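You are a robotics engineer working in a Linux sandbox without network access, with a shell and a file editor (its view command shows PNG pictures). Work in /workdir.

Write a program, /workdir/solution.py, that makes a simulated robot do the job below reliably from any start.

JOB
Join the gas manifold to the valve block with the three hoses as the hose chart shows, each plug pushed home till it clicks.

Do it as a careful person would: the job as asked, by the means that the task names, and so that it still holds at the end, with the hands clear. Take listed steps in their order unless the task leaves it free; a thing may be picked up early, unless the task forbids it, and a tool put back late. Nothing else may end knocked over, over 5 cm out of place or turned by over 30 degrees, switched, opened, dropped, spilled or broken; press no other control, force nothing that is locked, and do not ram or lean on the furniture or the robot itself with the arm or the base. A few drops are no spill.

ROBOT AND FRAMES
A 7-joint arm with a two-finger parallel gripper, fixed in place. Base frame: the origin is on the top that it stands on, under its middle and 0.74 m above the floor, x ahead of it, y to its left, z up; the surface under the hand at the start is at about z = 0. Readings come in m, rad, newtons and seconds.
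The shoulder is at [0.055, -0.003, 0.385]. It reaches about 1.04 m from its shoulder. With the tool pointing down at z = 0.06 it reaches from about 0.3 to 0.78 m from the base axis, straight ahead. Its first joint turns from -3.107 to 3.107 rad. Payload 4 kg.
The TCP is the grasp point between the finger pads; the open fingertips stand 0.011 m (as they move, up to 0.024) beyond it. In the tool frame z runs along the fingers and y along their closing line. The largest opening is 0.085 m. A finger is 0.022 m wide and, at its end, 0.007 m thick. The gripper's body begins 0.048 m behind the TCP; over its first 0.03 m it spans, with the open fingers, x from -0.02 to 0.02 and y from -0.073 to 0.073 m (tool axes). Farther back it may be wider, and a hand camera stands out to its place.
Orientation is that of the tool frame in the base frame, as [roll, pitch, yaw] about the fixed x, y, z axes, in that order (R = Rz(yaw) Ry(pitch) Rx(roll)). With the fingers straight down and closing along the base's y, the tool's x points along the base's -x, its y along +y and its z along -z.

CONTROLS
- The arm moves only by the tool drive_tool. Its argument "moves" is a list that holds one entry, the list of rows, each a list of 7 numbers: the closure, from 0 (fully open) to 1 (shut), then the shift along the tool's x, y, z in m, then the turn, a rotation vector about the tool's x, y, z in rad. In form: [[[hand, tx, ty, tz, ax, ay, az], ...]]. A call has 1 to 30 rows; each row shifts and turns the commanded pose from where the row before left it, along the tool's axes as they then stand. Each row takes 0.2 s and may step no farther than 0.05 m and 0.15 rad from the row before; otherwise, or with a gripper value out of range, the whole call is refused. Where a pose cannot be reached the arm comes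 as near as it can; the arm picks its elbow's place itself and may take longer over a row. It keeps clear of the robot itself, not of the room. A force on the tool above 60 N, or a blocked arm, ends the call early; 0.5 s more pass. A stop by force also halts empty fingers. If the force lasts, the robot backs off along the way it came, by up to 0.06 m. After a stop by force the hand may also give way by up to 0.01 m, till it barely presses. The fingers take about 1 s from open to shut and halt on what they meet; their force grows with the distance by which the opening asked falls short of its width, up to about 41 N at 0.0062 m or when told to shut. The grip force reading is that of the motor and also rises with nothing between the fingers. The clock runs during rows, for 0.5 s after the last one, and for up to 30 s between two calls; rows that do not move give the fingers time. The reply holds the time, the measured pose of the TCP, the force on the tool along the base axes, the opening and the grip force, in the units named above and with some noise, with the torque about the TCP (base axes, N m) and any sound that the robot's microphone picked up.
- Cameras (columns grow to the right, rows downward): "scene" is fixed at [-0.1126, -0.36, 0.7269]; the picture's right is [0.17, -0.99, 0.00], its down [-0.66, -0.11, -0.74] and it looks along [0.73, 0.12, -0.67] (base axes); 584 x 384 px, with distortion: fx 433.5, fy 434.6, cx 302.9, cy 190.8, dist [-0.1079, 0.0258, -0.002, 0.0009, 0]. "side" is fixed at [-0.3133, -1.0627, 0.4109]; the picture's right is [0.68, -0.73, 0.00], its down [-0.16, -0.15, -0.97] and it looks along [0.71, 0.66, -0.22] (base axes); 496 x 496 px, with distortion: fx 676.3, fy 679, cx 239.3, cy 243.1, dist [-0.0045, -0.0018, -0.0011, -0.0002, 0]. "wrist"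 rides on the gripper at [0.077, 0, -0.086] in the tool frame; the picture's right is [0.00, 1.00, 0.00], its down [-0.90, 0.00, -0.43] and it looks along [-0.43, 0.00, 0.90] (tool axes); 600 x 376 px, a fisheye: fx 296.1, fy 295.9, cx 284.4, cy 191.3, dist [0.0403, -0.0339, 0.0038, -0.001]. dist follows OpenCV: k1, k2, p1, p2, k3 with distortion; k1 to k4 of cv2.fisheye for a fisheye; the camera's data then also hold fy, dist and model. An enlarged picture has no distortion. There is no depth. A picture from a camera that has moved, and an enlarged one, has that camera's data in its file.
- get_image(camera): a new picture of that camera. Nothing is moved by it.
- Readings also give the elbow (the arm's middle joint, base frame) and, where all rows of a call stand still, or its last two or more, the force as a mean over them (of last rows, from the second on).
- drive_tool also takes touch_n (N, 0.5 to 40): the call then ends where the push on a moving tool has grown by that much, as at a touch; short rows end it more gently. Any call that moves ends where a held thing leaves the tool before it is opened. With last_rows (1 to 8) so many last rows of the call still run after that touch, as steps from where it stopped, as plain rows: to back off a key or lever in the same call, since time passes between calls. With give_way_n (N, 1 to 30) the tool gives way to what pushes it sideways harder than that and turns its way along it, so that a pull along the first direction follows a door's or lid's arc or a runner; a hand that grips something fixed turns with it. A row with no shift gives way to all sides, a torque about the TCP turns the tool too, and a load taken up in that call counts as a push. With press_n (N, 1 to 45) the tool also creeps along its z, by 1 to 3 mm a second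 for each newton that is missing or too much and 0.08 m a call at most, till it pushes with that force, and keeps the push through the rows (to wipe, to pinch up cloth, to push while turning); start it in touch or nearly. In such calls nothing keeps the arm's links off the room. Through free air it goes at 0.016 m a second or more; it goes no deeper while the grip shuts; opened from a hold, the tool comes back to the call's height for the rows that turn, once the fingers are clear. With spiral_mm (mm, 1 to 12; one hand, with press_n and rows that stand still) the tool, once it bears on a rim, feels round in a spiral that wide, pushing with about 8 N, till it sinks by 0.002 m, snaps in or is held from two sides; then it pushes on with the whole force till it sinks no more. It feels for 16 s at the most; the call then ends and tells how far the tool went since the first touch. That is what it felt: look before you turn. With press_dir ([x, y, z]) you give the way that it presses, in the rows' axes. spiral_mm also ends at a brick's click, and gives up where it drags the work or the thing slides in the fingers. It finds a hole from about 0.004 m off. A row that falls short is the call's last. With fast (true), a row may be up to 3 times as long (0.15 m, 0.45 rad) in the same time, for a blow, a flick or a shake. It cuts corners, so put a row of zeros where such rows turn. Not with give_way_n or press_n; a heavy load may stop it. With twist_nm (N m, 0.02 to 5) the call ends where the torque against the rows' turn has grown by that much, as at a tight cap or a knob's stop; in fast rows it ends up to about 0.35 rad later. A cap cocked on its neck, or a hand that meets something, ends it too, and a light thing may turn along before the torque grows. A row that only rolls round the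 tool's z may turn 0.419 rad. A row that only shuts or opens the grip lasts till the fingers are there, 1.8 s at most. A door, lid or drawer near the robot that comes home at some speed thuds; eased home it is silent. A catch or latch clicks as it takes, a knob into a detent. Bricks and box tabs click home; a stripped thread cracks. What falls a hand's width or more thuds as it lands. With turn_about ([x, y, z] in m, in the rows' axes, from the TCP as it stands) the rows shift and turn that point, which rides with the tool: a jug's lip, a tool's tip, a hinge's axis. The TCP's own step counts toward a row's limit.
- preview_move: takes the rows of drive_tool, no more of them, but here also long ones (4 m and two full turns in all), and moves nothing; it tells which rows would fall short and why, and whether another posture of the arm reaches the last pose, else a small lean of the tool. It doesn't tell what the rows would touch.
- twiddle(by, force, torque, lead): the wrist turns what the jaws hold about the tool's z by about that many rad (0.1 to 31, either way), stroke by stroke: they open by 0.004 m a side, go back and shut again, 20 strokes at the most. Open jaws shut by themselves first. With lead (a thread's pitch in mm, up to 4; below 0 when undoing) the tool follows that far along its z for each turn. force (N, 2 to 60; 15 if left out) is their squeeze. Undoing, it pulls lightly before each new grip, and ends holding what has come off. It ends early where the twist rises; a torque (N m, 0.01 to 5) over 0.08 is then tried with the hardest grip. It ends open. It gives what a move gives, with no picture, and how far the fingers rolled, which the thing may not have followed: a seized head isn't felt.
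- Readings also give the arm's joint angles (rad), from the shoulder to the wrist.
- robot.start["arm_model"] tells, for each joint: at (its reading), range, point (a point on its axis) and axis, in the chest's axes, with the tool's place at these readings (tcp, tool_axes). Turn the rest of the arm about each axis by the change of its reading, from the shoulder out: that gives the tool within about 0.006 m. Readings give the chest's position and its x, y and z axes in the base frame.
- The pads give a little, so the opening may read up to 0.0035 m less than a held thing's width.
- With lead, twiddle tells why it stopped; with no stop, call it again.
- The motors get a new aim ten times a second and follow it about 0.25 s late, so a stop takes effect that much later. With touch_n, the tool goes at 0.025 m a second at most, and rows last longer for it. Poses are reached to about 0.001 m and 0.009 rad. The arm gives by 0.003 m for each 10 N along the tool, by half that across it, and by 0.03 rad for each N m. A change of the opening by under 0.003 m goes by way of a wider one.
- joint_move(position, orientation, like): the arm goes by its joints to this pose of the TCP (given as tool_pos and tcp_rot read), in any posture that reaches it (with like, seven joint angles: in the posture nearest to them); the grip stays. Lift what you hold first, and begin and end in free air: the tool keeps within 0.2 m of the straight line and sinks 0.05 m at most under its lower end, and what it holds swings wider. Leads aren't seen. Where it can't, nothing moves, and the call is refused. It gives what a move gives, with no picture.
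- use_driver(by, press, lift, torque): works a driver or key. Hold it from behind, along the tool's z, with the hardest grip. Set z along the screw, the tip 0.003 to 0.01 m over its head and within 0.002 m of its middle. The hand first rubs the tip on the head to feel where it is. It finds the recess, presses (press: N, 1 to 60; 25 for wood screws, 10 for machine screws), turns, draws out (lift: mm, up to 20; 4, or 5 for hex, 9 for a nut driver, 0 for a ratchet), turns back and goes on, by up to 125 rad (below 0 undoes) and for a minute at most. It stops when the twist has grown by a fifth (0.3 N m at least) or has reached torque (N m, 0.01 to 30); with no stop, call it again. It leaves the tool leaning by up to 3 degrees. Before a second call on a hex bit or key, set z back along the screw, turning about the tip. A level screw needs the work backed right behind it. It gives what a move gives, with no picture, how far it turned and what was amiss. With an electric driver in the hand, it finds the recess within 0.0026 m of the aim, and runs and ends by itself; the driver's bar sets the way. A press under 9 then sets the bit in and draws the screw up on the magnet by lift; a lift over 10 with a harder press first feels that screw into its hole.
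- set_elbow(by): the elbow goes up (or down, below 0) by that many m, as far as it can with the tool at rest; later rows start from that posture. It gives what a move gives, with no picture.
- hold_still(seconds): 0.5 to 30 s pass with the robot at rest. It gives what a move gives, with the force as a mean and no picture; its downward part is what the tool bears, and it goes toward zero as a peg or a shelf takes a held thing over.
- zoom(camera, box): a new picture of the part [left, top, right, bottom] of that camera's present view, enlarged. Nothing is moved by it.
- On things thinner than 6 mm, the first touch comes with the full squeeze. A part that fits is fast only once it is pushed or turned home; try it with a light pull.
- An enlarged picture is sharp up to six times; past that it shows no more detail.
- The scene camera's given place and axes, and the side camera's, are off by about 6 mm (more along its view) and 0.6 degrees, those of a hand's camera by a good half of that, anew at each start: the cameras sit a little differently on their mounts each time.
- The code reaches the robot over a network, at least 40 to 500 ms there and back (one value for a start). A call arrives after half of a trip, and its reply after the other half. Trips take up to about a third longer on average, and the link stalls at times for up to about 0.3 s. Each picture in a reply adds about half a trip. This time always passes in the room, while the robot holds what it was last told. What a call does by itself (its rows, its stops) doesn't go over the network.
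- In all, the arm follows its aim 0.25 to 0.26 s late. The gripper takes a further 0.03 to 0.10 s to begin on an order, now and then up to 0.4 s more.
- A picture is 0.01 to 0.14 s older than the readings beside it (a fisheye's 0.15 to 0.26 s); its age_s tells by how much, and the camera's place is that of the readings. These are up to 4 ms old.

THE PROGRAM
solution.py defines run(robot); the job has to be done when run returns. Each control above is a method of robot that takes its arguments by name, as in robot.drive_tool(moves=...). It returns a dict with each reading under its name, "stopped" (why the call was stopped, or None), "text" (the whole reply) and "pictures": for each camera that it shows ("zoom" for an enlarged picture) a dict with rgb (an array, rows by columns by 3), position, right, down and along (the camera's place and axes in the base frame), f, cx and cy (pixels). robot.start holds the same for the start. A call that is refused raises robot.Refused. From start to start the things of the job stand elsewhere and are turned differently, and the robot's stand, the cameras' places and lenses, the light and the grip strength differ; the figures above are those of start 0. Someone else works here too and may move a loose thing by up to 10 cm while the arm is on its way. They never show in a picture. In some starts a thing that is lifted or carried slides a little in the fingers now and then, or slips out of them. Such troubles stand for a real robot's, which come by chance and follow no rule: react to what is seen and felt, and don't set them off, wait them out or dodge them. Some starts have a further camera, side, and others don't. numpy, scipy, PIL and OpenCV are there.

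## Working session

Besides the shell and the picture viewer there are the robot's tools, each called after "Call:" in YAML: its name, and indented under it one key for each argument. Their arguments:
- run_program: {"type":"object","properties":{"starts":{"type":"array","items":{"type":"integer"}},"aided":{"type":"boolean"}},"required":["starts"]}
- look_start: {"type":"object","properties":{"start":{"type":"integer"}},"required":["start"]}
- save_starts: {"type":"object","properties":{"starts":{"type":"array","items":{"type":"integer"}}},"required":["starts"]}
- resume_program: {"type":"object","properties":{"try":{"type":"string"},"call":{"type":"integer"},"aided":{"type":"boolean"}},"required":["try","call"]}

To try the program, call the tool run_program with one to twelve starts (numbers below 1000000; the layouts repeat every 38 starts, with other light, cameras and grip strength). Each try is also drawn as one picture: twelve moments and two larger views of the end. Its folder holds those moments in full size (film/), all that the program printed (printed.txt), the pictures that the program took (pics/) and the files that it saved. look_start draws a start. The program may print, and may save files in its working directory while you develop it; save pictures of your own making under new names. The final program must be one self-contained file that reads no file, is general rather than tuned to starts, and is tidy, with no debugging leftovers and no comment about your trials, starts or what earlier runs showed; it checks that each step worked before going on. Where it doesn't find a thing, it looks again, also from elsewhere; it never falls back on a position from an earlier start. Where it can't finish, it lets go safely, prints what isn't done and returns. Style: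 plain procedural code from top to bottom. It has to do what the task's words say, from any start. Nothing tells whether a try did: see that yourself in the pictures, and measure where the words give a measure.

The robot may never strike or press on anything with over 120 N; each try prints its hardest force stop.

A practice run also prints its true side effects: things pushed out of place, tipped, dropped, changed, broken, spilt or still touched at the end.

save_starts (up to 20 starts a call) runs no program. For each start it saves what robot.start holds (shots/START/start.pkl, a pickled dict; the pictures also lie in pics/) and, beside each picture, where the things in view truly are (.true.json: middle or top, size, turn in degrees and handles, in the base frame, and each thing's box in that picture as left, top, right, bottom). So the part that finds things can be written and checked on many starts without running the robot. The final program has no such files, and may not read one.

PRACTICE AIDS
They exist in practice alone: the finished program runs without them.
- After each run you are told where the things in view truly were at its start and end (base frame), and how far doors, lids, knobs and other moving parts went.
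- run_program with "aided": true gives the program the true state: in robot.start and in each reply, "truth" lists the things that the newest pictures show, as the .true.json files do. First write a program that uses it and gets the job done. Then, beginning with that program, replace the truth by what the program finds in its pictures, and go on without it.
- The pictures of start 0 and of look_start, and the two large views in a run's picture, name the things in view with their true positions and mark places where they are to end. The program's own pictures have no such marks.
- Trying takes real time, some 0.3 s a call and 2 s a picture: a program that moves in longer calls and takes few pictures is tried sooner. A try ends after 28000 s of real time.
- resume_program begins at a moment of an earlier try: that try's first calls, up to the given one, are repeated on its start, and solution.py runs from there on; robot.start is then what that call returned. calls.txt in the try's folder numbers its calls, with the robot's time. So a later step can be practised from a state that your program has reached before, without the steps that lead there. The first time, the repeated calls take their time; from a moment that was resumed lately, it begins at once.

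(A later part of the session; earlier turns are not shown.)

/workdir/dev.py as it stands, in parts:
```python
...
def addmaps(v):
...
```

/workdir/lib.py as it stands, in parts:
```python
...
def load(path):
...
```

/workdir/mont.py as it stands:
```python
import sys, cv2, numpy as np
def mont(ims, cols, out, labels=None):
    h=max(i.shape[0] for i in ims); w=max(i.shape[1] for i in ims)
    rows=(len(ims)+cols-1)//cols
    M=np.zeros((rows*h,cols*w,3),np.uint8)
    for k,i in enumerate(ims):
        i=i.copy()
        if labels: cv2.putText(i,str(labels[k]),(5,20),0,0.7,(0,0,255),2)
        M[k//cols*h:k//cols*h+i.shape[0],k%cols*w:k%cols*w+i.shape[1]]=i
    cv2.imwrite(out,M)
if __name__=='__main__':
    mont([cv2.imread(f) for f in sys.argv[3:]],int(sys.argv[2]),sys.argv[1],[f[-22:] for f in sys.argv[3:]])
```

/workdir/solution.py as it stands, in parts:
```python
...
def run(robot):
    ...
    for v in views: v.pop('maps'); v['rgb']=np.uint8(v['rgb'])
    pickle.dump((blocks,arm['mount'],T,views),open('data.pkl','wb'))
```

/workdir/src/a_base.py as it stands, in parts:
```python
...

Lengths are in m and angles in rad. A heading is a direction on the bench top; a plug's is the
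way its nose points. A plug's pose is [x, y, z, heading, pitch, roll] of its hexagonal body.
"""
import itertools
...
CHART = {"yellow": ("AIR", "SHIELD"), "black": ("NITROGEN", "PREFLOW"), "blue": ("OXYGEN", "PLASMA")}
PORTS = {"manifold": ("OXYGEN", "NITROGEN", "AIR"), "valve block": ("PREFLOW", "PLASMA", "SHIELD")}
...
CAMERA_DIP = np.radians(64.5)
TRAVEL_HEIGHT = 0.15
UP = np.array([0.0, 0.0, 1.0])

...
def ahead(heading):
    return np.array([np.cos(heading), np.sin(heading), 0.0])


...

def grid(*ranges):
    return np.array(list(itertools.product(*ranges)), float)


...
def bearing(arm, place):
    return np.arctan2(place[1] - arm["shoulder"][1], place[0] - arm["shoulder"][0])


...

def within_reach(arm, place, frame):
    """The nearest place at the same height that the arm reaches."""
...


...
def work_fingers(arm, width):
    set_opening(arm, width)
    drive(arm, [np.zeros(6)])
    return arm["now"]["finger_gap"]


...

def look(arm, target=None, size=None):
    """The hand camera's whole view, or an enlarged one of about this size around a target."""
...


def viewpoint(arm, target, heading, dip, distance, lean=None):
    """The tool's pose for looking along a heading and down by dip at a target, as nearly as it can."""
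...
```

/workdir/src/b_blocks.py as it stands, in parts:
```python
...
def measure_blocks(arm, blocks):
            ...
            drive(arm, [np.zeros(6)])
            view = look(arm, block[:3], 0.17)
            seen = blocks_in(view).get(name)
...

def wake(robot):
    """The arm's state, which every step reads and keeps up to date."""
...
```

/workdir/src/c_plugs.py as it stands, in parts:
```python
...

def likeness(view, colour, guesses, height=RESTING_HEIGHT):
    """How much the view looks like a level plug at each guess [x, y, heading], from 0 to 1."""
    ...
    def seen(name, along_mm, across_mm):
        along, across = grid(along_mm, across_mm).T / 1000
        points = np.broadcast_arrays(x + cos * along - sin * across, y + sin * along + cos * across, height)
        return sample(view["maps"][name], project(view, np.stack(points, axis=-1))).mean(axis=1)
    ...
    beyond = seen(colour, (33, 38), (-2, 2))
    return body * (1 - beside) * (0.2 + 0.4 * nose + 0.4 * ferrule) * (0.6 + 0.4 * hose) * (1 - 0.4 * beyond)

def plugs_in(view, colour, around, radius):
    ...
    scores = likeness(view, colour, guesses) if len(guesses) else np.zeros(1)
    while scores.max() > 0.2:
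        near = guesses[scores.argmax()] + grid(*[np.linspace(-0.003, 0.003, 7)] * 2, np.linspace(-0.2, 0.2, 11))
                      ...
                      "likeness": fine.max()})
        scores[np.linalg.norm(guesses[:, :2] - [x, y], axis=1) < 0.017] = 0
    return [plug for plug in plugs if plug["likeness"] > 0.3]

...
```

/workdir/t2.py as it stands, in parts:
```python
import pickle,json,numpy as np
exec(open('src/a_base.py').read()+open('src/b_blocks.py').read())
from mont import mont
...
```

View /workdir/v/a.png

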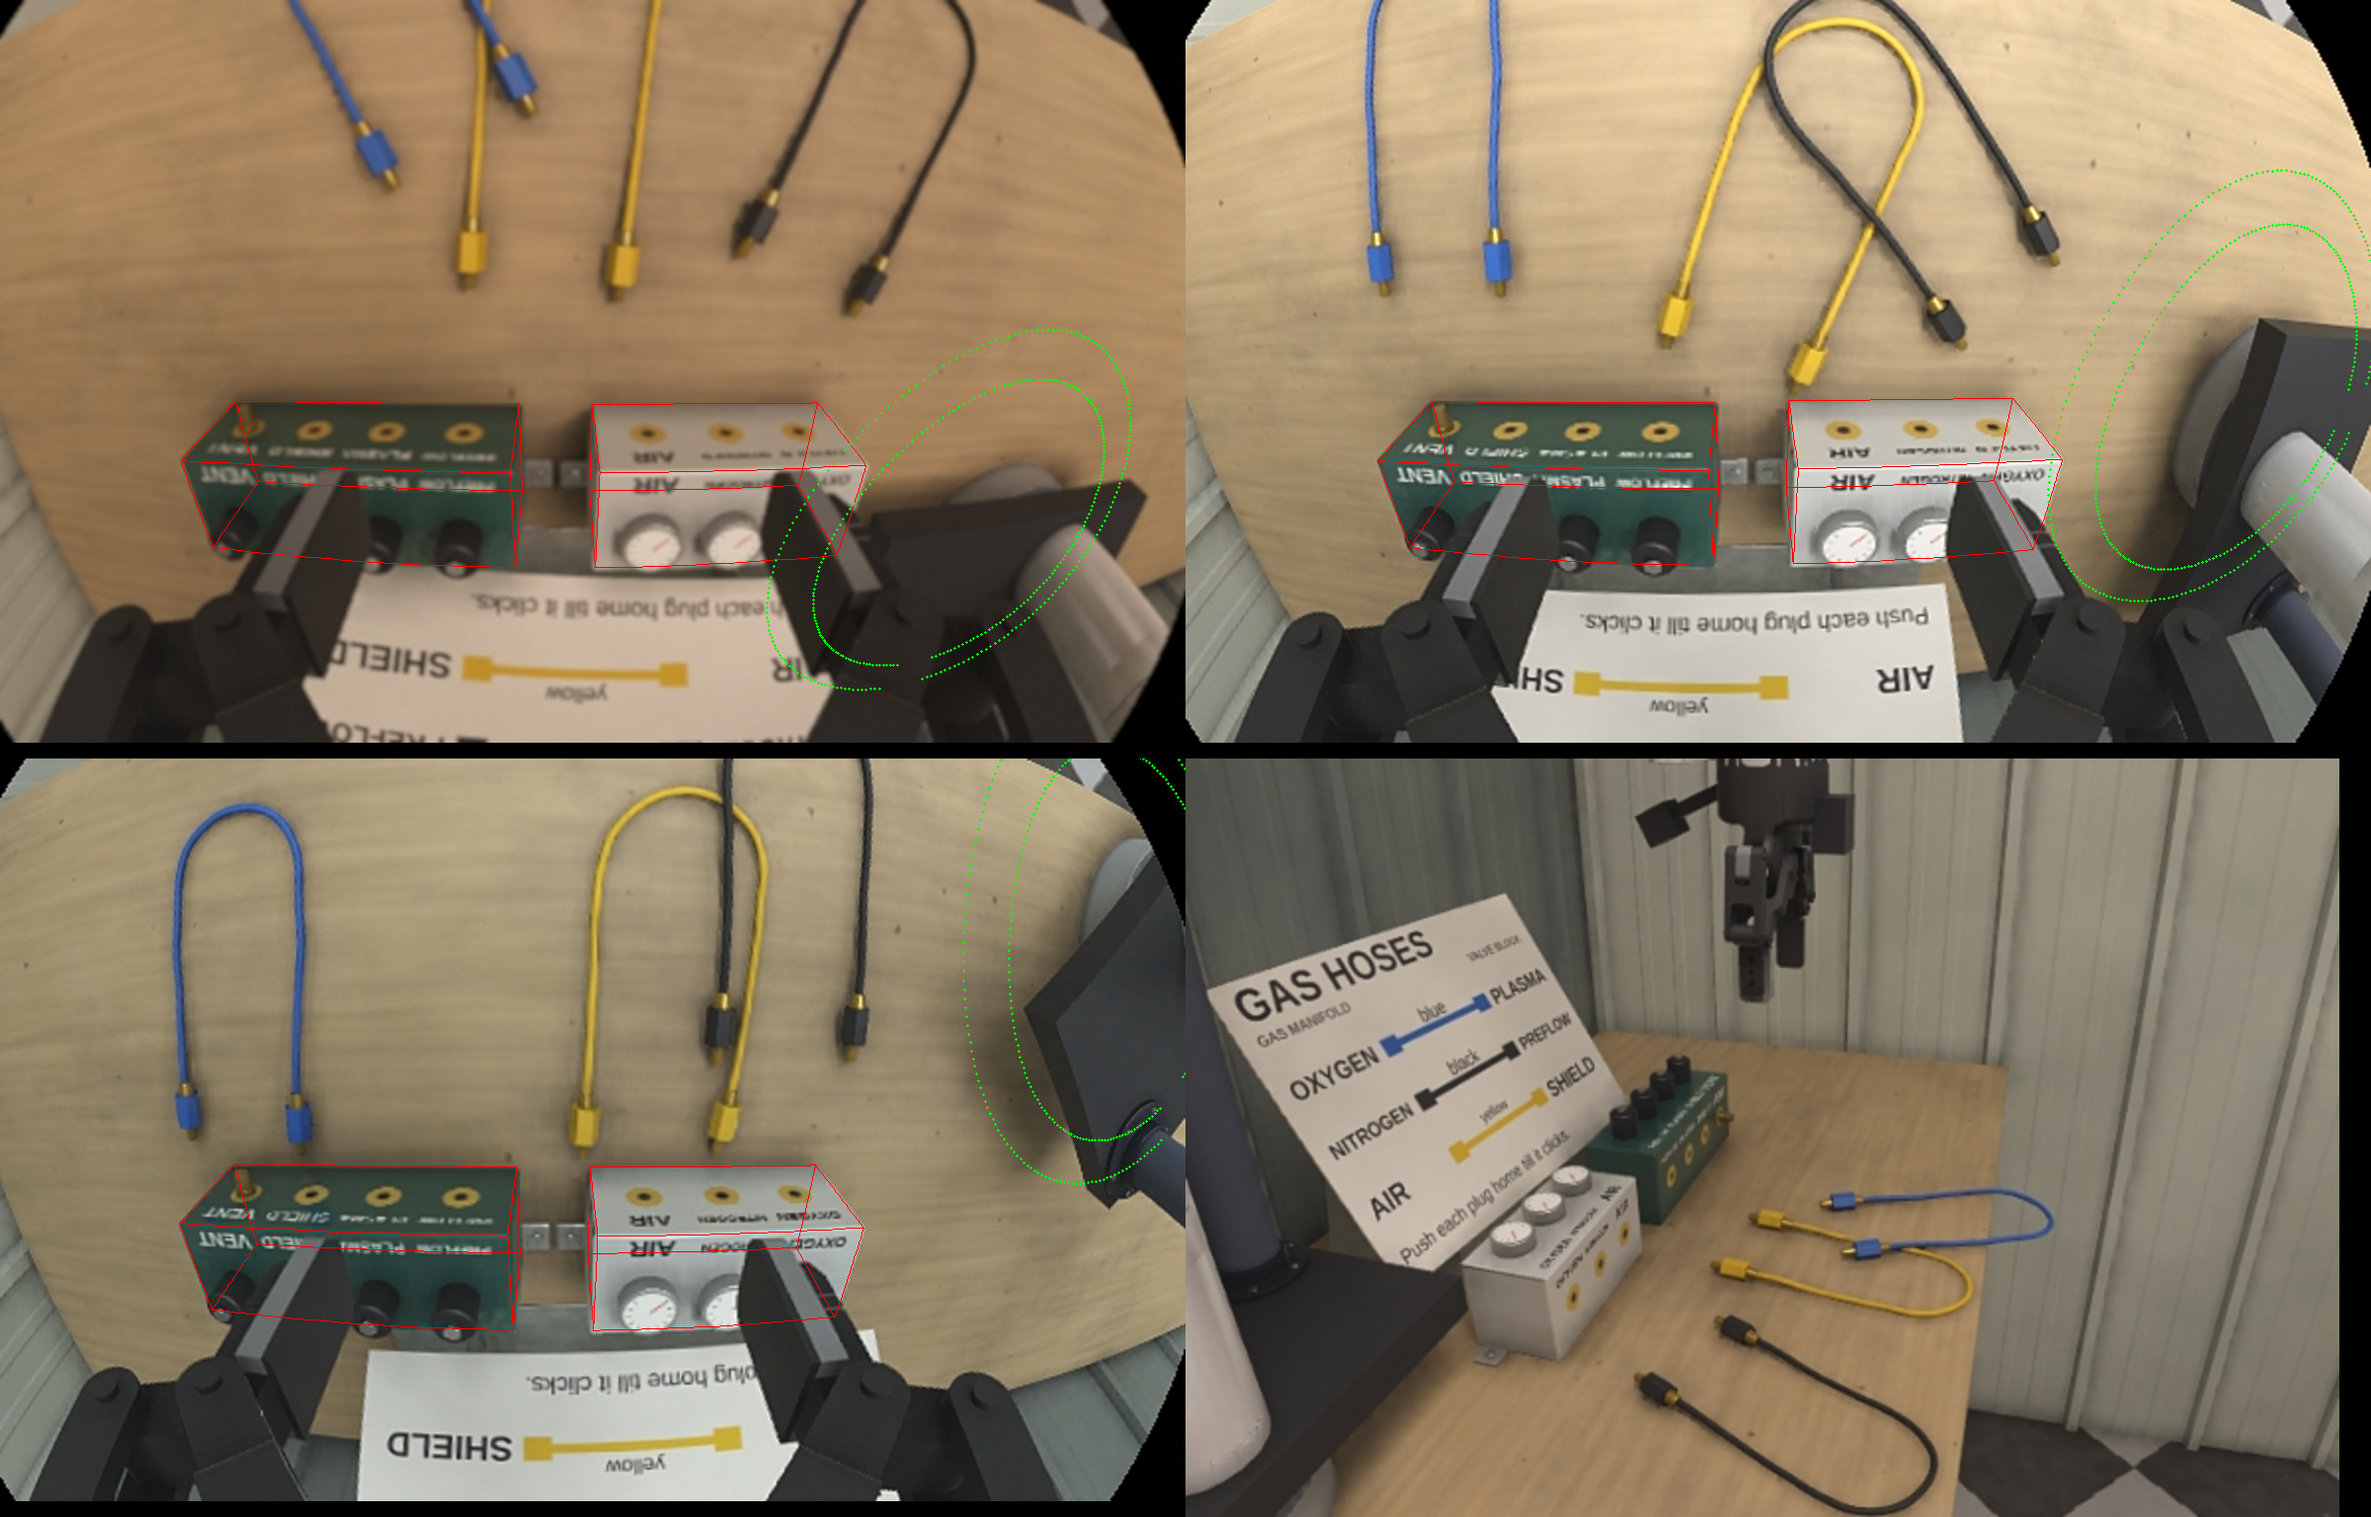

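```bash
cd /workdir && python3 - <<'EOF'
s=open('src/a_base.py').read()
s=s.replace('''Lengths are in m and angles in rad. A heading is a direction on the bench top; a plug's is the
way its nose points. A plug's pose is [x, y, z, heading, pitch, roll] of its hexagonal body.
''','''Lengths are in m and angles in rad. A heading is a direction on the bench top. A plug is given by
the centre of its hexagonal body and by its axes: toward the nose, to the left and up.
''')
s=s.replace('''    return np.array([np.cos(heading), np.sin(heading), 0.0])
''','''    return np.stack([np.cos(heading), np.sin(heading), np.zeros_like(heading)], axis=-1)
''')
s=s.replace('''def grid(*ranges):''','''def pointing(plug):
    return np.arctan2(plug["axes"][1, 0], plug["axes"][0, 0])


def grid(*ranges):''')
s=s.replace('''TRAVEL_HEIGHT = 0.15
''','''TRAVEL_HEIGHT = 0.155
CARRY_HEIGHT = 0.098
LEAN = 0.2
''')
s=s.replace('''def within_reach(arm''','''def reaches(arm, place, frame):
    return REACH[0] <= stretch(arm, place, frame) <= REACH[1] and abs(twist(arm, place, heading_of(frame))) < TWIST_LIMIT + 0.1


def within_reach(arm''')
a=s.index('def look(arm'); b=s.index('def viewpoint')
s=s[:a]+'''def hand_points(opening):
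    """Corners of the fingers, their links, the gripper's body and the camera, in the tool's axes."""
    half = opening / 2
    points = np.vstack([grid((-0.011, 0.011), (half, half + 0.008), (FINGERTIP, 0.012)),
                        grid((-0.0135, 0.0135), (half + 0.017,), (0.008, -0.006)),
                        grid((-0.0195, 0.0195), (half, half + 0.022), (-0.016, -0.032, -0.048, -0.064)),
                        grid((-0.012, 0.012), (half + 0.036,), (-0.02, -0.04)),
                        grid((-0.02, 0.02), (0.04, 0.07), (-0.055, -0.078)),
                        grid((-0.04, 0.04), (0.0, 0.035), (-0.078, -0.12, -0.2)),
                        grid((-0.065, 0.1), (0.02,), (-0.08, -0.13))])
    return np.r_[points, points * [1, -1, 1]]


def look(arm, target, size):
    """An enlarged view of about this size around a target; its colour maps leave the fingers out."""
    drive(arm, [np.zeros(6)])
    lens = dict(arm["lens"], eye=arm["place"] + arm["frame"] @ CAMERA, axes=arm["frame"] @ arm["lens"]["axes"])
    lens = remounted(lens, arm["mount"])
    extent = np.array(lens["rgb"].shape[1::-1])
    half = min(lens["focal"][0] * np.arctan2(size / 2, np.linalg.norm(target - lens["eye"])), extent.min() / 2)
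    middle = np.clip(project(lens, target), half, extent - half)
    box = [int(round(edge)) for edge in np.r_[middle - half, middle + half]]
    view = remounted(as_view(arm["robot"].zoom(camera="wrist", box=box)["pictures"]["zoom"]), arm["mount"])
    fingers = hand_points(arm["now"]["finger_gap"])
    uncovered = np.ones(view["rgb"].shape[:2], np.float32)
    for side in (1, -1):
        corners = fingers[(side * fingers[:, 1] > 0) & (fingers[:, 2] > -0.05)]
        cv2.fillConvexPoly(uncovered, cv2.convexHull(np.int32(project(view, arm["place"] + corners @ arm["frame"].T))), 0)
    return dict(view, maps={name: values * uncovered for name, values in colour_maps(view["rgb"]).items()})


'''+s[b:]
open('src/a_base.py','w').write(s)

s=open('src/b_blocks.py').read()
s=s.replace('''            drive(arm, [np.zeros(6)])
            view = look(arm, block[:3], 0.17)''','''            view = look(arm, block[:3], 0.17)''')
a=s.index('def wake(robot)')
wake=s[a:]
s=s[:a]+'''def lay_out(blocks):
    """The ports with the colour that the chart gives each, and boxes (place, heading, low, high) round what stands there."""
    colours = {name: colour for colour, names in CHART.items() for name in names}
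    ports = [{"name": name, "colour": colours[name], "place": place, "heading": block[3], "home": False}
             for label, block in blocks.items() for name, place in zip(PORTS[label], ports_of(block))]
    (left, left_heading), (right, heading) = [(block[:3] * [1, 1, 0], block[3]) for block in blocks.values()]
    middle = (left + right) / 2
    boxes = [(left, left_heading, (0, -0.09, -1), (0.08, 0.09, BLOCK_HEIGHT)),
             (left, left_heading, (0.025, -0.08, -1), (0.08, 0.08, KNOB_HEIGHT)),
             (right, heading, (0, -0.145, -1), (0.08, 0.09, BLOCK_HEIGHT)),
             (right, heading, (0.03, -0.13, -1), (0.08, 0.075, KNOB_HEIGHT)),
             (right, heading, (-0.022, -0.117, -1), (0, -0.103, 0.052)),  # the vent
             (middle, heading, (0.11, -0.3, -1), (0.4, 0.3, 0.2)),  # the chart, which leans back
             (middle, heading, (0.16, -0.3, -1), (0.4, 0.3, 0.34)),
             (np.zeros(3), 0.0, (-0.13, -0.22, -1), (0.13, 0.22, 0.12))]  # the robot's stand
    return {"ports": ports, "boxes": boxes, "middle": middle, "heading": heading, "views": [], "failures": []}


def clearance(boxes, points):
    """How far the nearest of the points is from the boxes; below zero inside one."""
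    gaps = []
    for place, heading, low, high in boxes:
        local = (points - place) @ turn(heading * UP)
        gaps.append(np.maximum(low - local, local - high).max(axis=-1).min())
    return min(gaps)


def hand_clearance(bench, place, frame, opening):
    plugs = [(port["place"], port["heading"], (FERRULE_END - BODY_HALF, -BODY_RADIUS, -1), (0, BODY_RADIUS, BODY_RADIUS))
             for port in bench["ports"] if port["home"]]
    return clearance(bench["boxes"] + plugs, place + hand_points(opening) @ frame.T)


def look_from(arm, bench, target, heading, dip, distance, lean, size):
    """Go to a viewpoint, or as near to it as the blocks and the chart allow, and look."""
    place, frame = viewpoint(arm, target, heading, dip, distance, lean)
    for _ in range(20):
        if hand_clearance(bench, place, frame, OPENING) > 0.008:
            break
        place = within_reach(arm, place + 0.005 * UP - 0.01 * ahead(bench["heading"]), frame)
    travel(arm, place, frame)
    return look(arm, target, size)


'''
open('src/b_blocks.py','w').write(s)
open('src/wake.txt','w').write(wake)

s=open('src/c_plugs.py').read()
s=s.replace("return body * (1 - beside)","return body ** 2 * (1 - beside)")
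s=s.replace("while scores.max() > 0.2:","while scores.max() > 0.12:").replace("axis=1) < 0.017] = 0","axis=1) < 0.02] = 0").replace('plug["likeness"] > 0.3]','plug["likeness"] > 0.2]')
s=s.replace("def likeness(view, colour, guesses, height=RESTING_HEIGHT):","def likeness(view, colour, guesses):").replace("y + sin * along + cos * across, height)","y + sin * along + cos * across, RESTING_HEIGHT)")
s+='''def fitted_any_roll(view, plug, spread):
    rolled = [dict(plug, axes=plug["axes"] @ turn([roll, 0, 0])) for roll in np.radians([0, 15, 30, -15])]
    return max((fitted(view, guess, spread) for guess in rolled), key=lambda found: found["fit"])


def open_ports(bench, colour):
    return [port for port in bench["ports"] if port["colour"] == colour and not port["home"]]


def loose_plugs_in(bench, view, colour, around, radius):
    """The plugs in a view, without what is only a block or a plug that is already home."""
    at_home = [at_height(view, project(view, port["place"] - BODY_HALF * ahead(port["heading"])), RESTING_HEIGHT)
               for port in bench["ports"] if port["home"] and port["colour"] == colour]
    return [plug for plug in plugs_in(view, colour, around, radius)
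            if clearance(bench["boxes"][:4], np.linspace(plug["centre"], view["eye"], 60)) > 0
            and all(np.linalg.norm(plug["centre"] - place) > 0.02 for place in at_home)]


def survey(arm, bench):
    """Look over the bench, from further places while some are missing, for the plugs that are still loose."""
    heading, seen = bench["heading"], []
    bench["views"] = []
    set_opening(arm, 0.02)
    nearer = 1 if (arm["place"] - bench["middle"]) @ left_of(heading) > 0 else -1
    for aside, out in ((0.13 * nearer, 0.15), (-0.13 * nearer, 0.15), (0.3, 0.02), (0.1, 0.28), (-0.15, 0.28), (-0.3, 0.05)):
        target = bench["middle"] + aside * left_of(heading) - out * ahead(heading)
        view = look_from(arm, bench, target, heading, 1.4, 0.39, -0.1, 0.44)
        bench["views"].append(view)
        plugs = []
        for colour in CHART:
            for plug in loose_plugs_in(bench, view, colour, target, 0.33):
                seen.append(dict(plug, view=view, merit=plug["likeness"] - np.linalg.norm((plug["centre"] - view["eye"])[:2])))
            apart = []
            for plug in sorted(seen, key=lambda plug: -plug["merit"]):
                if plug["colour"] == colour and all(np.linalg.norm(plug["centre"] - other["centre"]) > 0.024 for other in apart):
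                    apart.append(plug)
            plugs += apart[:len(open_ports(bench, colour))]
        if len(bench["views"]) > 1 and sum(plug["likeness"] > 0.5 for plug in plugs) == sum(not port["home"] for port in bench["ports"]):
            break
    return plugs


def look_closely(arm, bench, plug):
    """The plug as seen from straight above, with that view; None if it isn't there."""
    view = look_from(arm, bench, plug["centre"], pointing(plug), np.pi / 2, 0.25, -0.2, 0.2)
    for guess in loose_plugs_in(bench, view, plug["colour"], plug["centre"], 0.025)[:1]:
        found = max((fitted_any_roll(view, dict(guess, axes=guess["axes"] @ turn(end * UP)), (0.002, 0.0015, 0.0005, 0.08, 0.04, 0.06))
                     for end in (0, np.pi)), key=lambda found: found["fit"])
        dbg("close", view, found)  #DBG
        if found["fit"] > 0.4:
            return dict(found, view=view)
    return None


'''
open('src/c_plugs.py','w').write(s)
EOF
cat > src/d_plan.py <<'EOF'
# ---------------------------------------------------------------- choosing what to take, and how

def grip_at(spot, heading, lean, roll, opening, floor):
    """The grip with the pads on either side of a spot and the fingertips this far over the bench."""
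    frame = tool_frame(heading, lean, roll)
    height = floor - (hand_points(opening) @ frame.T)[:, 2].min()
    return {"place": spot + frame[:, 2] * (height - spot[2]) / frame[2, 2], "frame": frame, "opening": opening, "spot": spot}


def crowding(view, grip, own_line, own_width, colour):
    """How much of other hoses lies where the fingers come down, and how much just beside that."""
    heading, outside = heading_of(grip["frame"]), grip["opening"] / 2 + 0.008
    along, across = grid(np.linspace(-0.013, 0.013, 14), np.linspace(-outside - 0.012, outside + 0.012, 51)).T
    points = grip["spot"] + np.outer(along, ahead(heading)) + np.outer(across, left_of(heading))
    seen = {name: sample(view["maps"][name], project(view, points)) > 0.5 for name in CHART}
    own = np.linalg.norm(points[:, None, :2] - own_line[:, :2], axis=2).min(axis=1) < own_width
    brass = np.linalg.norm(points[:, :2] - own_line[0, :2], axis=1) < 0.01
    taken = np.any([seen[name] & ~(own if name == colour else brass) for name in CHART], axis=0)
    return np.mean(taken[abs(across) <= outside]), np.mean(taken[abs(across) > outside])


def usable(arm, bench, grip):
    return (reaches(arm, grip["place"], grip["frame"])
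            and hand_clearance(bench, grip["place"], grip["frame"], grip["opening"]) > 0.002)


def grip_for_plugging(arm, bench, plug):
    """The best grip on the plug's body that leaves its nose free, with its cost; None if there is none."""
    heading, grips = pointing(plug), []
    hand_heading = within_twist(arm, plug["centre"], heading)
    if abs(hand_heading - heading) > 0.25 or twist(arm, plug["centre"], hand_heading) > 1.3:
        return None
    own_line = plug["centre"] + np.outer(np.linspace(-0.019, 0.03, 25), ahead(heading))
    for (opening, aside), back, lean, roll in itertools.product(((0.036, 0), (0.027, 0), (0.032, 0.0025), (0.032, -0.0025)),
                                                                (0.0045, 0.01), (LEAN, 0.35), (0, 0.08, -0.08)):
        spot = plug["centre"] - back * ahead(heading) + aside * left_of(heading)
        grip = grip_at(spot, hand_heading, lean, roll, opening + 0.03 * abs(hand_heading - heading), 0.0013)
        if usable(arm, bench, grip):
            under, beside = crowding(plug["view"], grip, own_line, BODY_RADIUS + 0.002, plug["colour"])
            cost = 20 * under + 0.5 * beside + 5 * (0.036 - opening) + 10 * (back - 0.0045) + 0.5 * (lean - LEAN) + 1.5 * abs(roll)
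            if under < 0.025:
                grips.append(dict(grip, cost=cost))
    return min(grips, key=lambda grip: grip["cost"], default=None)


def hose_behind(plug):
    """Places along the hose from the plug on, each with the heading toward the plug."""
    view, heading = plug["view"], pointing(plug)
    place, places = plug["centre"] + FERRULE_END * ahead(heading) - 0.003 * UP, []
    ridge = cv2.GaussianBlur(view["maps"][plug["colour"]], (0, 0), 0.002 * view["focal"][0] / view["eye"][2])
    while len(places) < 25:
        bends = np.linspace(-0.3, 0.3, 25)
        rays = place - ahead(heading + bends)[:, None] * np.linspace(0.004, 0.028, 7)[:, None]
        scores = sample(ridge, project(view, rays)).mean(axis=1) - 0.1 * abs(bends)
        if scores.max() < 0.35:
            break
        heading += bends[scores.argmax()]
        place = place - 0.006 * ahead(heading)
        places.append((place, heading))
    return places


def failures_near(bench, place, distance):
    return sum(np.linalg.norm((place - other)[:2]) < distance for other in bench["failures"])


def grip_for_shifting(arm, bench, plug):
    """The best grip on the hose behind a plug that cannot be taken where it lies; None if there is none."""
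    places, grips = hose_behind(plug), []
    own_line = np.array([plug["centre"] + (FERRULE_END + 0.003) * plug["axes"][:, 0]] + [place for place, _ in places])
    for index, (spot, heading) in list(enumerate(places))[2:-2]:
        for end, opening, lean, roll in itertools.product((0, np.pi), (0.022, 0.014), (0, 0.12, -0.12), (0, 0.12, -0.12)):
            grip = grip_at(spot, heading + end, lean, roll, opening, 0.0004)
            swing = twist(arm, spot, heading + end) + wrap(bench["heading"] - heading)
            if usable(arm, bench, grip):
                under, beside = crowding(plug["view"], grip, own_line, HOSE_RADIUS + 0.003, plug["colour"])
                cost = (10 * under + 0.5 * beside + 0.03 * index + 10 * (0.022 - opening) + abs(lean) + 2 * abs(roll)
                        + 0.02 * end + max(0, abs(swing) - TWIST_LIMIT) + failures_near(bench, spot, 0.012))
                grips.append(dict(grip, cost=cost))
    return min(grips, key=lambda grip: grip["cost"], default=None)


def room_at(bench, places):
    """How far each place is from the nearest hose in the last survey."""
    steps = np.arange(-0.5, 0.5, 0.002)
    cells = bench["middle"] + np.stack(np.broadcast_arrays(steps, steps[:, None], RESTING_HEIGHT), axis=-1)
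    taken = np.any([sample(view["maps"][colour], project(view, cells)) > 0.5 for view in bench["views"] for colour in CHART], axis=0)
    taken = cv2.morphologyEx(np.uint8(taken), cv2.MORPH_OPEN, np.ones((2, 2)))
    return sample(0.002 * cv2.distanceTransform(1 - taken, cv2.DIST_L2, 3), ((places - bench["middle"])[..., :2] - steps[0]) / 0.002)


def clear_pose(arm, bench, plug):
    """The hand's pose that sets the plug it has hold of down in the open, where it is easy to take."""
    aside, out, swing = grid(np.arange(-0.3, 0.31, 0.015), np.arange(0.07, 0.25, 0.015), (-0.6, -0.3, 0, 0.3, 0.6, 1.0)).T
    centres = bench["middle"] + np.outer(aside, left_of(bench["heading"])) - np.outer(out, ahead(bench["heading"]))
    headings = bench["heading"] + swing
    room = room_at(bench, centres[:, None] + ahead(headings)[:, None] * np.array([[0.012], [-0.006], [-0.024]])).min(axis=1)
    costs = (np.linalg.norm((centres - plug["centre"])[:, :2], axis=1) + 12 * np.maximum(0, 0.045 - room)
             + 0.03 * abs(swing) + 0.03 * abs(wrap(headings - pointing(plug))))
    for port in bench["ports"]:
        if port["home"] and port["colour"] == plug["colour"]:
            costs += 10 * np.maximum(0, np.linalg.norm(centres - port["place"], axis=1) - 0.3)
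    for index in np.argsort(costs):
        rotation = turn((headings[index] - pointing(plug)) * UP)
        frame, place = rotation @ arm["frame"], centres[index] + rotation @ (arm["place"] - plug["centre"])
        place[2] = 0.001 - (hand_points(0.02) @ frame.T)[:, 2].min()
        later = grip_at(centres[index], headings[index], LEAN, 0, 0.036, 0.0013)
        if (reaches(arm, place, frame) and hand_clearance(bench, place, frame, 0.036) > 0.005
                and REACH[0] + 0.02 < stretch(arm, later["place"], later["frame"]) < REACH[1] - 0.02):
            return place, frame
    return arm["place"], arm["frame"]


def port_for(bench, plug, plugs):
    """The left plug of a hose goes to the manifold and the right one to the valve block, unless one is home."""
    ports = open_ports(bench, plug["colour"])
    others = [other["centre"] for other in plugs if other["colour"] == plug["colour"] and other is not plug] + [bench["middle"]]
    return ports[0 if (plug["centre"] - others[0]) @ left_of(bench["heading"]) > 0 else -1]


def drawback(arm, bench, plug, plugs):
    """What speaks against taking this plug next: a poor grip, a long drag, or a hose laid over other plugs."""
    port = port_for(bench, plug, plugs)
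    grip = grip_for_plugging(arm, bench, plug)
    cost = (grip["cost"] if grip else 3.0) + failures_near(bench, plug["centre"], 0.012)
    ends = [(other["centre"], pointing(other)) for other in plugs if other["colour"] == plug["colour"] and other is not plug]
    if ends:
        cost += 0.3 + 2 * np.linalg.norm(port["place"] - plug["centre"])
    ends += [(other["place"], other["heading"]) for other in bench["ports"] if other["colour"] == plug["colour"] and other is not port]
    share = np.linspace(0, 1, 60)[:, None]
    course = [port["place"], port["place"] - 0.26 * ahead(port["heading"]), ends[0][0] - 0.24 * ahead(ends[0][1]), ends[0][0]]
    while len(course) > 1:
        course = [first + share * (second - first) for first, second in zip(course, course[1:])]
    for other in plugs:
        if other is not plug:
            part = course[0][:20] if other["colour"] == plug["colour"] else course[0]
            cost += 1.2 * ramp(np.linalg.norm((part - other["centre"])[:, :2], axis=1).min(), 0.045, 0.025)
    return cost


EOF
cat > src/e_act.py <<'EOF'
# ---------------------------------------------------------------- taking, carrying and plugging in

def to_tool(arm, plug):
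    return dict(plug, centre=(plug["centre"] - arm["place"]) @ arm["frame"], axes=arm["frame"].T @ plug["axes"])


def to_base(arm, hold):
    return dict(hold, centre=arm["place"] + arm["frame"] @ hold["centre"], axes=arm["frame"] @ hold["axes"])


def holds_plug(arm):
    return 0.016 < arm["now"]["finger_gap"] < 0.0222


def raised(arm, place, frame, height):
    return within_reach(arm, np.r_[place[:2], max(height, place[2])], frame), frame


def let_go(arm):
    """Open a little and go straight up."""
    work_fingers(arm, min(arm["now"]["finger_gap"] + 0.012, 0.04))
    move(arm, raised(arm, arm["place"], arm["frame"], arm["place"][2] + 0.03), touch_n=15)
    move(arm, raised(arm, arm["place"], arm["frame"], TRAVEL_HEIGHT), pace=0.02)


def hover(arm, grip):
    set_opening(arm, grip["opening"])
    pose = raised(arm, grip["place"], grip["frame"], grip["place"][2] + 0.065)
    travel(arm, *pose)
    trim(arm, *pose, tolerance=0.0015)


def come_down(arm, grip):
    """Lower the open fingers by feel; False if they meet something on the way."""
    above = grip["place"] + 0.022 * UP
    if move(arm, (above, grip["frame"]), touch_n=6):
        trim(arm, above, grip["frame"])
        if move(arm, (grip["place"], grip["frame"]), touch_n=6):
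            trim(arm, grip["place"], grip["frame"])
    return arm["place"][2] - grip["place"][2] < 0.002


def shut_on(arm, plug):
    """Grip the plug's body; its pose in the tool's axes, or None if the fingers hold something else."""
    work_fingers(arm, 0)
    if not holds_plug(arm):
        return None
    hold = to_tool(arm, plug)
    nose = hold["axes"][:, 0] * [1, 0, 1] / np.hypot(*hold["axes"][::2, 0])
    return dict(hold, centre=hold["centre"] * [1, 0, 1], axes=np.column_stack([nose, [0, 1, 0], np.cross(nose, [0, 1, 0])]))


def pick_up(arm, plug, grip):
    """Take the plug, after a last look that it still lies there."""
    hover(arm, grip)
    view = look(arm, plug["centre"], 0.1)
    seen = fitted(view, plug, (0.003, 0.002, 0.0015, 0.08, 0.05, 0.04))
    dbg("hover", view, seen)  #DBG
    if seen["fit"] < 0.4 or np.linalg.norm(seen["centre"] - plug["centre"]) > 0.006:
        return None
    grip = dict(grip, place=grip["place"] + (seen["centre"] - plug["centre"]) * [1, 1, 0])
    return shut_on(arm, seen) if come_down(arm, grip) else None


def carry(arm, bench, place, frame):
    """Bring what is held to a pose, low but over the plugs that are home; a snag or a loss ends it."""
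    outward = -ahead(bench["heading"])
    for height, out in ((CARRY_HEIGHT, 0.0), (CARRY_HEIGHT, 0.06), (TRAVEL_HEIGHT + 0.02, 0.0)):
        start, end = raised(arm, arm["place"], arm["frame"], height), raised(arm, place, frame, height)
        poses = [start] + [raised(arm, start[0] + out * outward, start[1], height)] * (out > 0) + [end]
        (here, axes), room = start, 1.0
        for step in [step for pair in zip(poses, poses[1:]) for step in steps_between(arm, *pair, 0.01)]:
            here, axes = here + axes @ step[:3], axes @ turn(step[3:])
            nose = here + axes @ [-0.045, 0, 0.02]
            room = min(room, hand_clearance(bench, here, axes, 0.02), clearance(bench["boxes"], nose[None]))
        if room > 0.002:
            break
    return move(arm, *poses, (place, frame), touch_n=12)


def lined_up(arm, hold, port, distance):
    """The tool's pose with the held plug on the port's axis and its centre this far out, rolled as reach demands."""
    lean = np.arctan2(hold["axes"][2, 0], -hold["axes"][0, 0])
    for roll in sorted(np.linspace(-0.45, 0.45, 31), key=abs):
        frame = tool_frame(port["heading"], lean, roll)
        home = port["place"] - frame @ hold["centre"]
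        if all(REACH[0] + 0.02 < stretch(arm, home - out * ahead(port["heading"]), frame) < REACH[1] - 0.02 for out in (0.01, 0.06)):
            break
    return home - distance * ahead(port["heading"]), frame


def checked_hold(arm, hold):
    """How the plug sits in the fingers now; None if it isn't seen there."""
    expected = to_base(arm, hold)
    view = look(arm, expected["centre"], 0.075)
    seen = fitted_any_roll(view, to_base(arm, hold), (0.004, 0.0005, 0.004, 0.08, 0.15, 0.015))
    dbg("hand", view, seen, expected)  #DBG
    if seen["fit"] < 0.45:
        return None
    # One picture tells the distance poorly, so a small change along the line of sight doesn't count.
    sight = (seen["centre"] - view["eye"]) / np.linalg.norm(seen["centre"] - view["eye"])
    doubt = np.clip((seen["centre"] - to_base(arm, hold)["centre"]) @ sight, -0.002, 0.002)
    return to_tool(arm, dict(seen, centre=seen["centre"] - doubt * sight))


def stands_out(plug, port):
    """How far a plug on the port's axis is from being home."""
    return (port["place"] - plug["centre"]) @ ahead(port["heading"]) - BODY_HALF


def push(arm, port, spiral):
    """Feel for the hole and push; True if the plug clicks."""
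    arm["heard"] = ""
    way = arm["frame"].T @ ahead(port["heading"])
    drive(arm, [np.zeros(6)] * 5, press_n=25, press_dir=way.tolist(), spiral_mm=spiral)
    return "snap" in arm["heard"] or "click" in arm["heard"]


def plug_at(arm, bench, port):
    """The plug that sticks in a port, as seen from in front; None if the port is empty."""
    body = port["place"] - 0.02 * ahead(port["heading"])
    view = look_from(arm, bench, body, port["heading"], 1.15, 0.21, -0.03, 0.1)
    guesses = [{"colour": port["colour"], "centre": port["place"] - (BODY_HALF + out) * ahead(port["heading"]),
                "axes": turn(port["heading"] * UP)} for out in (0.0, 0.008)]
    plug = max((fitted_any_roll(view, guess, (0.003, 0.0008, 0.0004, 0.08, 0.03, 0.02)) for guess in guesses), key=lambda found: found["fit"])
    spots = plug["centre"] + grid((-0.008, -0.004, 0), (-0.004, 0, 0.004), (0.008,)) @ turn(port["heading"] * UP).T
    tint = sample(view["maps"][port["colour"]], project(view, spots)).mean()
    dbg("port tint %.2f out %.1f" % (tint, 1000 * stands_out(plug, port)), view, plug)  #DBG
    return plug if plug["fit"] > 0.4 and tint > 0.4 else None


def push_again(arm, bench, port):
    """Take a fresh grip on a plug that sticks in its port and push it on; True if it is home then."""
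    plug = plug_at(arm, bench, port)
    if plug is None:
        return False
    level = tool_frame(port["heading"], 0.3)
    hold = {"centre": level.T @ (0.011 * ahead(port["heading"]) - 0.012 * UP), "axes": level.T @ turn(port["heading"] * UP)}
    place, frame = lined_up(arm, hold, port, BODY_HALF + stands_out(plug, port))
    grip = {"place": place, "frame": frame, "opening": 0.034}
    hover(arm, grip)
    clicked = come_down(arm, grip) and shut_on(arm, plug) is not None and push(arm, port, 1)
    let_go(arm)
    return clicked


def plug_in(arm, bench, hold, port):
    """Carry the held plug to its port and push it home. True once it has clicked; the hand may still hold it if not."""
    if not carry(arm, bench, *lined_up(arm, hold, port, 0.058)):
        return False
    for spiral in (4, 6, 8):
        hold = checked_hold(arm, hold) if holds_plug(arm) else None
        if hold is None:
            return False
        ready = lined_up(arm, hold, port, NOSE_END + 0.004)
        if hand_clearance(bench, *lined_up(arm, hold, port, BODY_HALF + 0.006), 0.02) < 0:
            return False
        if move(arm, lined_up(arm, hold, port, 0.045), ready, touch_n=6):
            trim(arm, *ready, tolerance=0.0006)
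        if not holds_plug(arm):
            return False
        clicked = push(arm, port, spiral)
        left_over = stands_out(to_base(arm, hold), port)
        dbg("push %s clicked %s left %.1f: %s" % (port["name"], clicked, 1000 * left_over, arm["now"]["stopped"]))  #DBG
        if clicked or (left_over < 0.008 and stands_out(to_base(arm, checked_hold(arm, hold) or hold), port) < 0.009):
            let_go(arm)
            return clicked or push_again(arm, bench, port)
        move(arm, (arm["place"] - 0.028 * ahead(port["heading"]), arm["frame"]), touch_n=20)
    return False


def set_down(arm, bench, plug):
    """Lay what is held in the open, trailing its hose, and let go."""
    place, frame = clear_pose(arm, bench, plug)
    nose = frame @ arm["frame"].T @ plug["axes"][:, 0] * [1, 1, 0]
    if carry(arm, bench, place + 0.015 * nose + 0.02 * UP, frame):
        move(arm, (place, frame), touch_n=5)
    elif arm["now"]["finger_gap"] > 0.002 and hand_clearance(bench, np.r_[arm["place"][:2], 0.03], arm["frame"], 0.036) > 0:
        move(arm, (np.r_[arm["place"][:2], 0.03], arm["frame"]), touch_n=5)
    let_go(arm)


def shift(arm, bench, plug):
    """Draw a plug that cannot be taken out into the open by its hose. False if the hose cannot be taken either."""
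    grip = grip_for_shifting(arm, bench, plug)
    if grip is None:
        return False
    dbg("shift cost %.2f" % grip["cost"], plug["view"], plug, grip=grip)  #DBG
    bench["failures"].append(grip["spot"])
    hover(arm, grip)
    if come_down(arm, grip) and 0.003 < work_fingers(arm, 0.002) < 0.009:
        hold = to_tool(arm, plug)
        back = grip["spot"] - plug["centre"]
        drawn = within_reach(arm, arm["place"] + 0.04 * back / np.linalg.norm(back) + 0.015 * UP, arm["frame"])
        if hand_clearance(bench, drawn, arm["frame"], 0.01) > 0.002:
            move(arm, (drawn, arm["frame"]), touch_n=10)
        set_down(arm, bench, to_base(arm, hold))
    else:
        dbg("hose not taken %s %s" % (arm["place"] - grip["place"], arm["now"]["finger_gap"]))  #DBG
        let_go(arm)
    return True


def next_step(arm, bench):
    """Plug in the handiest loose plug or, if none can be taken, shift one. False if nothing could be tried."""
    plugs, awkward = survey(arm, bench), []
    dbg_survey(arm, bench, plugs)  #DBG
    for rough in sorted(plugs, key=lambda plug: drawback(arm, bench, plug, plugs)):
        plug = look_closely(arm, bench, rough)
        if plug is None:
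            continue
        grip = grip_for_plugging(arm, bench, plug)
        if grip is None or failures_near(bench, plug["centre"], 0.012) > 1:
            awkward.append(plug)
            continue
        port = port_for(bench, rough, plugs)
        dbg("take %s to %s cost %.2f open %.3f" % (plug["colour"], port["name"], grip["cost"], grip["opening"]), plug["view"], plug, grip=grip)  #DBG
        hold = pick_up(arm, plug, grip)
        port["home"] = hold is not None and plug_in(arm, bench, hold, port)
        if not port["home"]:
            dbg("failed: hold %s gap %s stopped %s" % (hold is not None, arm["now"]["finger_gap"], arm["now"]["stopped"]))  #DBG
            bench["failures"].append(plug["centre"])
            if hold is not None and arm["grip"] == 1 and holds_plug(arm):
                set_down(arm, bench, to_base(arm, hold))
            else:
                let_go(arm)
        return True
    awkward.sort(key=lambda plug: failures_near(bench, plug["centre"], 0.1))
    return any(shift(arm, bench, plug) for plug in awkward)


def check_ports(arm, bench):
    """See which plugs are home, pushing on any that stand out."""
    set_opening(arm, 0.06)
    for port in bench["ports"]:
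        plug = plug_at(arm, bench, port)
        if plug is None:
            port["home"] = False
        elif not port["home"] or stands_out(plug, port) > 0.0025:
            port["home"] = push_again(arm, bench, port)


EOF
cat > src/f_run.py <<'EOF'
# ---------------------------------------------------------------- the job

def wake(robot):
    """The arm's state, which every step reads and keeps up to date."""
    start = robot.start
    arm = {"robot": robot, "grip": 0.0, "heard": "", "mount": np.zeros(6),
           "shoulder": np.array(start["chest position"]) + np.array(start["arm_model"]["point"][1])}
    take(arm, start)
    lens = as_view(start["pictures"]["wrist"])
    arm["lens"] = dict(lens, axes=arm["frame"].T @ lens["axes"])
    return arm


def run(robot):
    arm = wake(robot)
    DBG["arm"] = arm  #DBG
    blocks = search_for_blocks(arm, robot.start["pictures"])
    blocks = blocks and measure_blocks(arm, blocks)
    if blocks is None:
        print("Not done: the ports of the manifold and the valve block were not found, so no hose is joined.")
        return
    bench = lay_out(blocks)
    DBG["bench"] = bench  #DBG

    idle = 0
    for _ in range(20):
        idle = 0 if next_step(arm, bench) else idle + 1
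        if idle or all(port["home"] for port in bench["ports"]):
            check_ports(arm, bench)
        if idle > 2 or all(port["home"] for port in bench["ports"]):
            break

    travel(arm, *raised(arm, bench["middle"] - 0.15 * ahead(bench["heading"]), tool_frame(bench["heading"]), 0.28))
    missing = [f"{port['colour']} hose to {port['name']}" for port in bench["ports"] if not port["home"]]
    print("Not done: " + ", ".join(missing) + "." if missing else "All six plugs are home.")
    dbg_end()  #DBG
EOF
cat > src/z_dbg.py <<'EOF'


import pickle, time
DBG={"n":0,"log":[],"ims":[]}
def _uv(p):
    b=DBG["bench"]; d=p-b["middle"]; return -d@left_of(b["heading"]), -d@ahead(b["heading"])
def dbg(tag,view=None,plug=None,expected=None,grip=None):
    arm=DBG["arm"]; line="%.0f %s"%(arm["now"]["time_s"],tag)
    if plug is not None:
        line+=" %s uv(%.3f %.3f) h%.0f fit %.2f"%(plug["colour"],*_uv(plug["centre"]),np.degrees(wrap(pointing(plug)-DBG["bench"]["heading"])),plug.get("fit",0))
    if expected is not None:
        e=(plug["centre"]-expected["centre"])@expected["axes"]*1000
        r=np.degrees(Rotation.from_matrix(expected["axes"].T@plug["axes"]).as_rotvec())
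        line+=" d(%.1f %.1f %.1f) r(%.0f %.0f %.0f) gap %.4f"%(*e,*r,arm["now"]["finger_gap"])
    if view is not None:
        DBG["n"]+=1; line+=" #%d"%DBG["n"]
        im=np.ascontiguousarray(np.uint8(view["rgb"])[:,:,::-1])
        if plug is not None:
            pieces=visible_edges((view["eye"]-plug["centre"])@plug["axes"])
            cv2.polylines(im,list(np.int32(project(view,plug["centre"]+pieces@plug["axes"].T)*16)),False,(0,0,255),1,cv2.LINE_AA,4)
        if grip is not None:
            for s in (1,-1):
                q=np.array([[x,s*y,FINGERTIP] for x,y in ((-.011,grip["opening"]/2),(.011,grip["opening"]/2),(.011,grip["opening"]/2+.008),(-.011,grip["opening"]/2+.008))])
                cv2.polylines(im,[np.int32(project(view,grip["place"]+q@grip["frame"].T))],True,(0,255,0),1)
        cv2.putText(im,"%d %s"%(DBG["n"],tag[:28]),(5,24),0,0.8,(0,0,255),2)
        cv2.imwrite("d%03d.jpg"%DBG["n"],im)
        slim=lambda d: None if d is None else {k:v for k,v in d.items() if k not in("view","maps","rgb")}
        DBG["log"].append((DBG["n"],tag,slim(view),slim(plug),slim(expected),slim(grip),arm["now"]["time_s"]))
    DBG.setdefault("lines",[]).append(line)
    open("log.txt","a").write(line+"\n")
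def dbg_survey(arm,bench,plugs):
    us,vs=np.meshgrid(np.arange(-0.4,0.4,0.001),np.arange(-0.1,0.4,0.001))
    cells=bench["middle"]-us[...,None]*left_of(bench["heading"])-vs[...,None]*ahead(bench["heading"])+0.009*UP
    im=np.zeros(us.shape+(3,),np.uint8); best=np.full(us.shape,9.0)
    for v in bench["views"]:
        px=project(v,cells); d=np.linalg.norm((cells-v["eye"])[...,:2],axis=-1)
        ok=(px>0).all(-1)&(px<599).all(-1)&(d<best); im[ok]=sample(v["rgb"],px)[ok][:,::-1]; best[ok]=d[ok]
    words=[]
    for p in plugs:
        u,v=_uv(p["centre"]); t=_uv(p["centre"]+0.035*p["axes"][:,0]); P=lambda u,v:(int((u+.4)*1000),int((v+.1)*1000))
        cv2.arrowedLine(im,P(u,v),P(*t),(0,0,255),1); c=drawback(arm,bench,p,plugs)
        cv2.putText(im,"%.1f"%c,P(u+.012,v),0,0.5,(0,0,255),1)
        words.append("%s(%.2f %.2f) l%.2f c%.1f"%(p["colour"][:3],u,v,p["likeness"],c))
    DBG["ims"].append(im); cv2.imwrite("s%02d.jpg"%len(DBG["ims"]),im)
    DBG["log"].append((0,"survey",[{k:x for k,x in v.items() if k not in("maps","rgb")} for v in bench["views"]],[p["home"] for p in bench["ports"]],arm["now"]["time_s"]))
    pickle.dump((DBG["log"],{k:v for k,v in bench.items() if k!="views"},{k:v for k,v in arm.items() if k in("mount","shoulder")}),open("data.pkl","wb"))
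    dbg("survey %d (%d views) "%(len(DBG["ims"]),len(bench["views"]))+" ".join(words))
def dbg_end():
    dbg_survey(DBG["arm"],DBG["bench"],[])
    L=DBG["lines"]; c=lambda w:sum(w in l for l in L)
    print("takes",c(" take "),"failed",c("failed"),"shifts",c(" shift "),"pushes",c(" push "),"surveys",c(" survey ")-1)
EOF
cat > build.py <<'EOF'
import glob,sys,re
parts=sorted(glob.glob('/workdir/src/[a-y]_*.py'))
s="".join(open(f).read() for f in parts)
if len(sys.argv)>1 and sys.argv[1]=='final':
    s="".join(l for l in s.splitlines(True) if '#DBG' not in l)
else:
    s+=open('/workdir/src/z_dbg.py').read()
open('/workdir/solution.py','w').write(s)
compile(s,'solution.py','exec'); print(len(s.splitlines()),'lines')
EOF
sed -i 's/^    print("cal".*#DBG$/    open("log.txt","a").write("cal %s %s %s\\n" % ((fit.x[:3] * 1000).round(1), np.degrees(fit.x[3:6]).round(2), np.sqrt(np.mean(fit.fun ** 2)).round(2)))  #DBG/' src/b_blocks.py
python3 build.py
cat > t8.py <<'EOF'
from dev import *
import time
def dbg(*a,**k): pass
for s in (4,13,24,33,7,18,26,31):
    blocks,mount,T,views=pickle.load(open(f'runs/009_start{s}/data.pkl','rb'))
    views=[addmaps(v) for v in views]; bench=lay_out(blocks); bench['views']=views[:2]
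    arm={'shoulder':np.array([0.06,0,0.385])}
    seen=[]
    for v in views[:2]:
        for col in CHART:
            seen+=[dict(p,view=v,merit=p['likeness']-np.linalg.norm((p['centre']-v['eye'])[:2])) for p in loose_plugs_in(bench,v,col,bench['middle']-0.15*ahead(bench['heading']),0.4)]
    plugs=[]
    for col in CHART:
        ap=[]
        for p in sorted(seen,key=lambda p:-p['merit']):
            if p['colour']==col and all(np.linalg.norm(p['centre']-o['centre'])>0.024 for o in ap): ap.append(p)
        plugs+=ap[:2]
    t0=time.time()
    print(s,' '.join('%s l%.2f %s %.2f %s|'%(p['colour'][:3],p['likeness'],port_for(bench,p,plugs)['name'][:3],drawback(arm,bench,p,plugs),(grip_for_plugging(arm,bench,p) or {}).get('cost',np.float64(9)).round(2)) for p in plugs),round(time.time()-t0,1))
    t0=time.time(); g=grip_for_shifting(arm,bench,plugs[0]); print('    ',len(hose_behind(plugs[0])),g and g['cost'],round(time.time()-t0,1))
    arm['place'],arm['frame']=g['place'],g['frame']; t0=time.time(); print('    ',(clear_pose(arm,bench,plugs[0])[0]-g['place']).round(3),round(time.time()-t0,1))
EOF
python3 t8.py
```

```text
1098 lines
4 yel l1.00 AIR 1.75 0.0| yel l1.00 SHI 2.20 0.0| bla l0.97 PRE 2.00 0.08| bla l0.96 NIT 1.95 0.0| blu l0.92 PLA 3.51 9.0| blu l0.99 OXY 5.64 9.0| 0.5
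     25 0.07071428571428572 0.7
     [-0.123 -0.021  0.001] 0.0
13 yel l1.00 SHI 1.82 0.0| yel l1.00 AIR 0.40 0.0| bla l0.99 NIT 0.71 0.0| bla l0.97 PRE 1.97 0.0| blu l1.00 OXY 2.53 0.38| blu l1.00 PLA 2.43 0.58| 0.5
     25 0.06 0.7
     [0.045 0.036 0.001] 0.0
24 yel l1.00 SHI 1.92 0.0| yel l1.00 AIR 3.49 0.11| bla l0.95 NIT 2.34 0.0| bla l0.52 PRE 5.02 9.0| blu l1.00 OXY 3.84 9.0| blu l0.89 PLA 4.87 9.0| 0.4
     25 0.06 0.6
     [ 0.045 -0.004  0.001] 0.0
33 yel l1.00 SHI 3.04 0.0| yel l1.00 AIR 1.73 0.0| bla l0.95 PRE 1.99 0.0| bla l0.96 NIT 1.80 0.0| blu l1.00 OXY 5.11 9.0| blu l0.86 PLA 3.68 9.0| 0.5
     19 0.06 0.5
     [-0.034  0.067  0.001] 0.0
7 yel l1.00 SHI 0.73 0.01| yel l1.00 AIR 0.53 0.0| bla l0.95 PRE 2.00 0.0| bla l1.00 NIT 0.65 0.0| blu l1.00 PLA 4.82 9.0| blu l1.00 OXY 2.58 0.46| 0.5
     25 0.4923478835978836 0.7
     [ 0.001 -0.068  0.001] 0.0
18 yel l1.00 AIR 1.70 0.0| yel l0.99 SHI 1.15 0.0| bla l0.98 NIT 1.32 0.12| blu l1.00 OXY 3.98 9.0| blu l0.96 PLA 6.06 9.0| 0.3
     25 0.06 0.7
     [-0.047 -0.031  0.001] 0.0
26 yel l1.00 SHI 1.67 0.0| yel l1.00 AIR 0.41 0.0| bla l0.93 PRE 1.93 0.0| bla l0.81 NIT 1.83 0.0| blu l1.00 OXY 2.66 0.42| blu l1.00 PLA 3.71 9.0| 0.4
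     25 0.06 0.7
     [ 0.052 -0.028  0.001] 0.0
31 yel l1.00 AIR 0.80 0.0| yel l1.00 SHI 3.11 0.0| bla l1.00 NIT 3.01 0.0| bla l0.98 PRE 3.72 9.0| blu l0.99 OXY 5.31 9.0| blu l1.00 PLA 3.66 9.0| 0.4
     25 0.5335119047619047 0.7
     [0.147 0.085 0.001] 0.0
```

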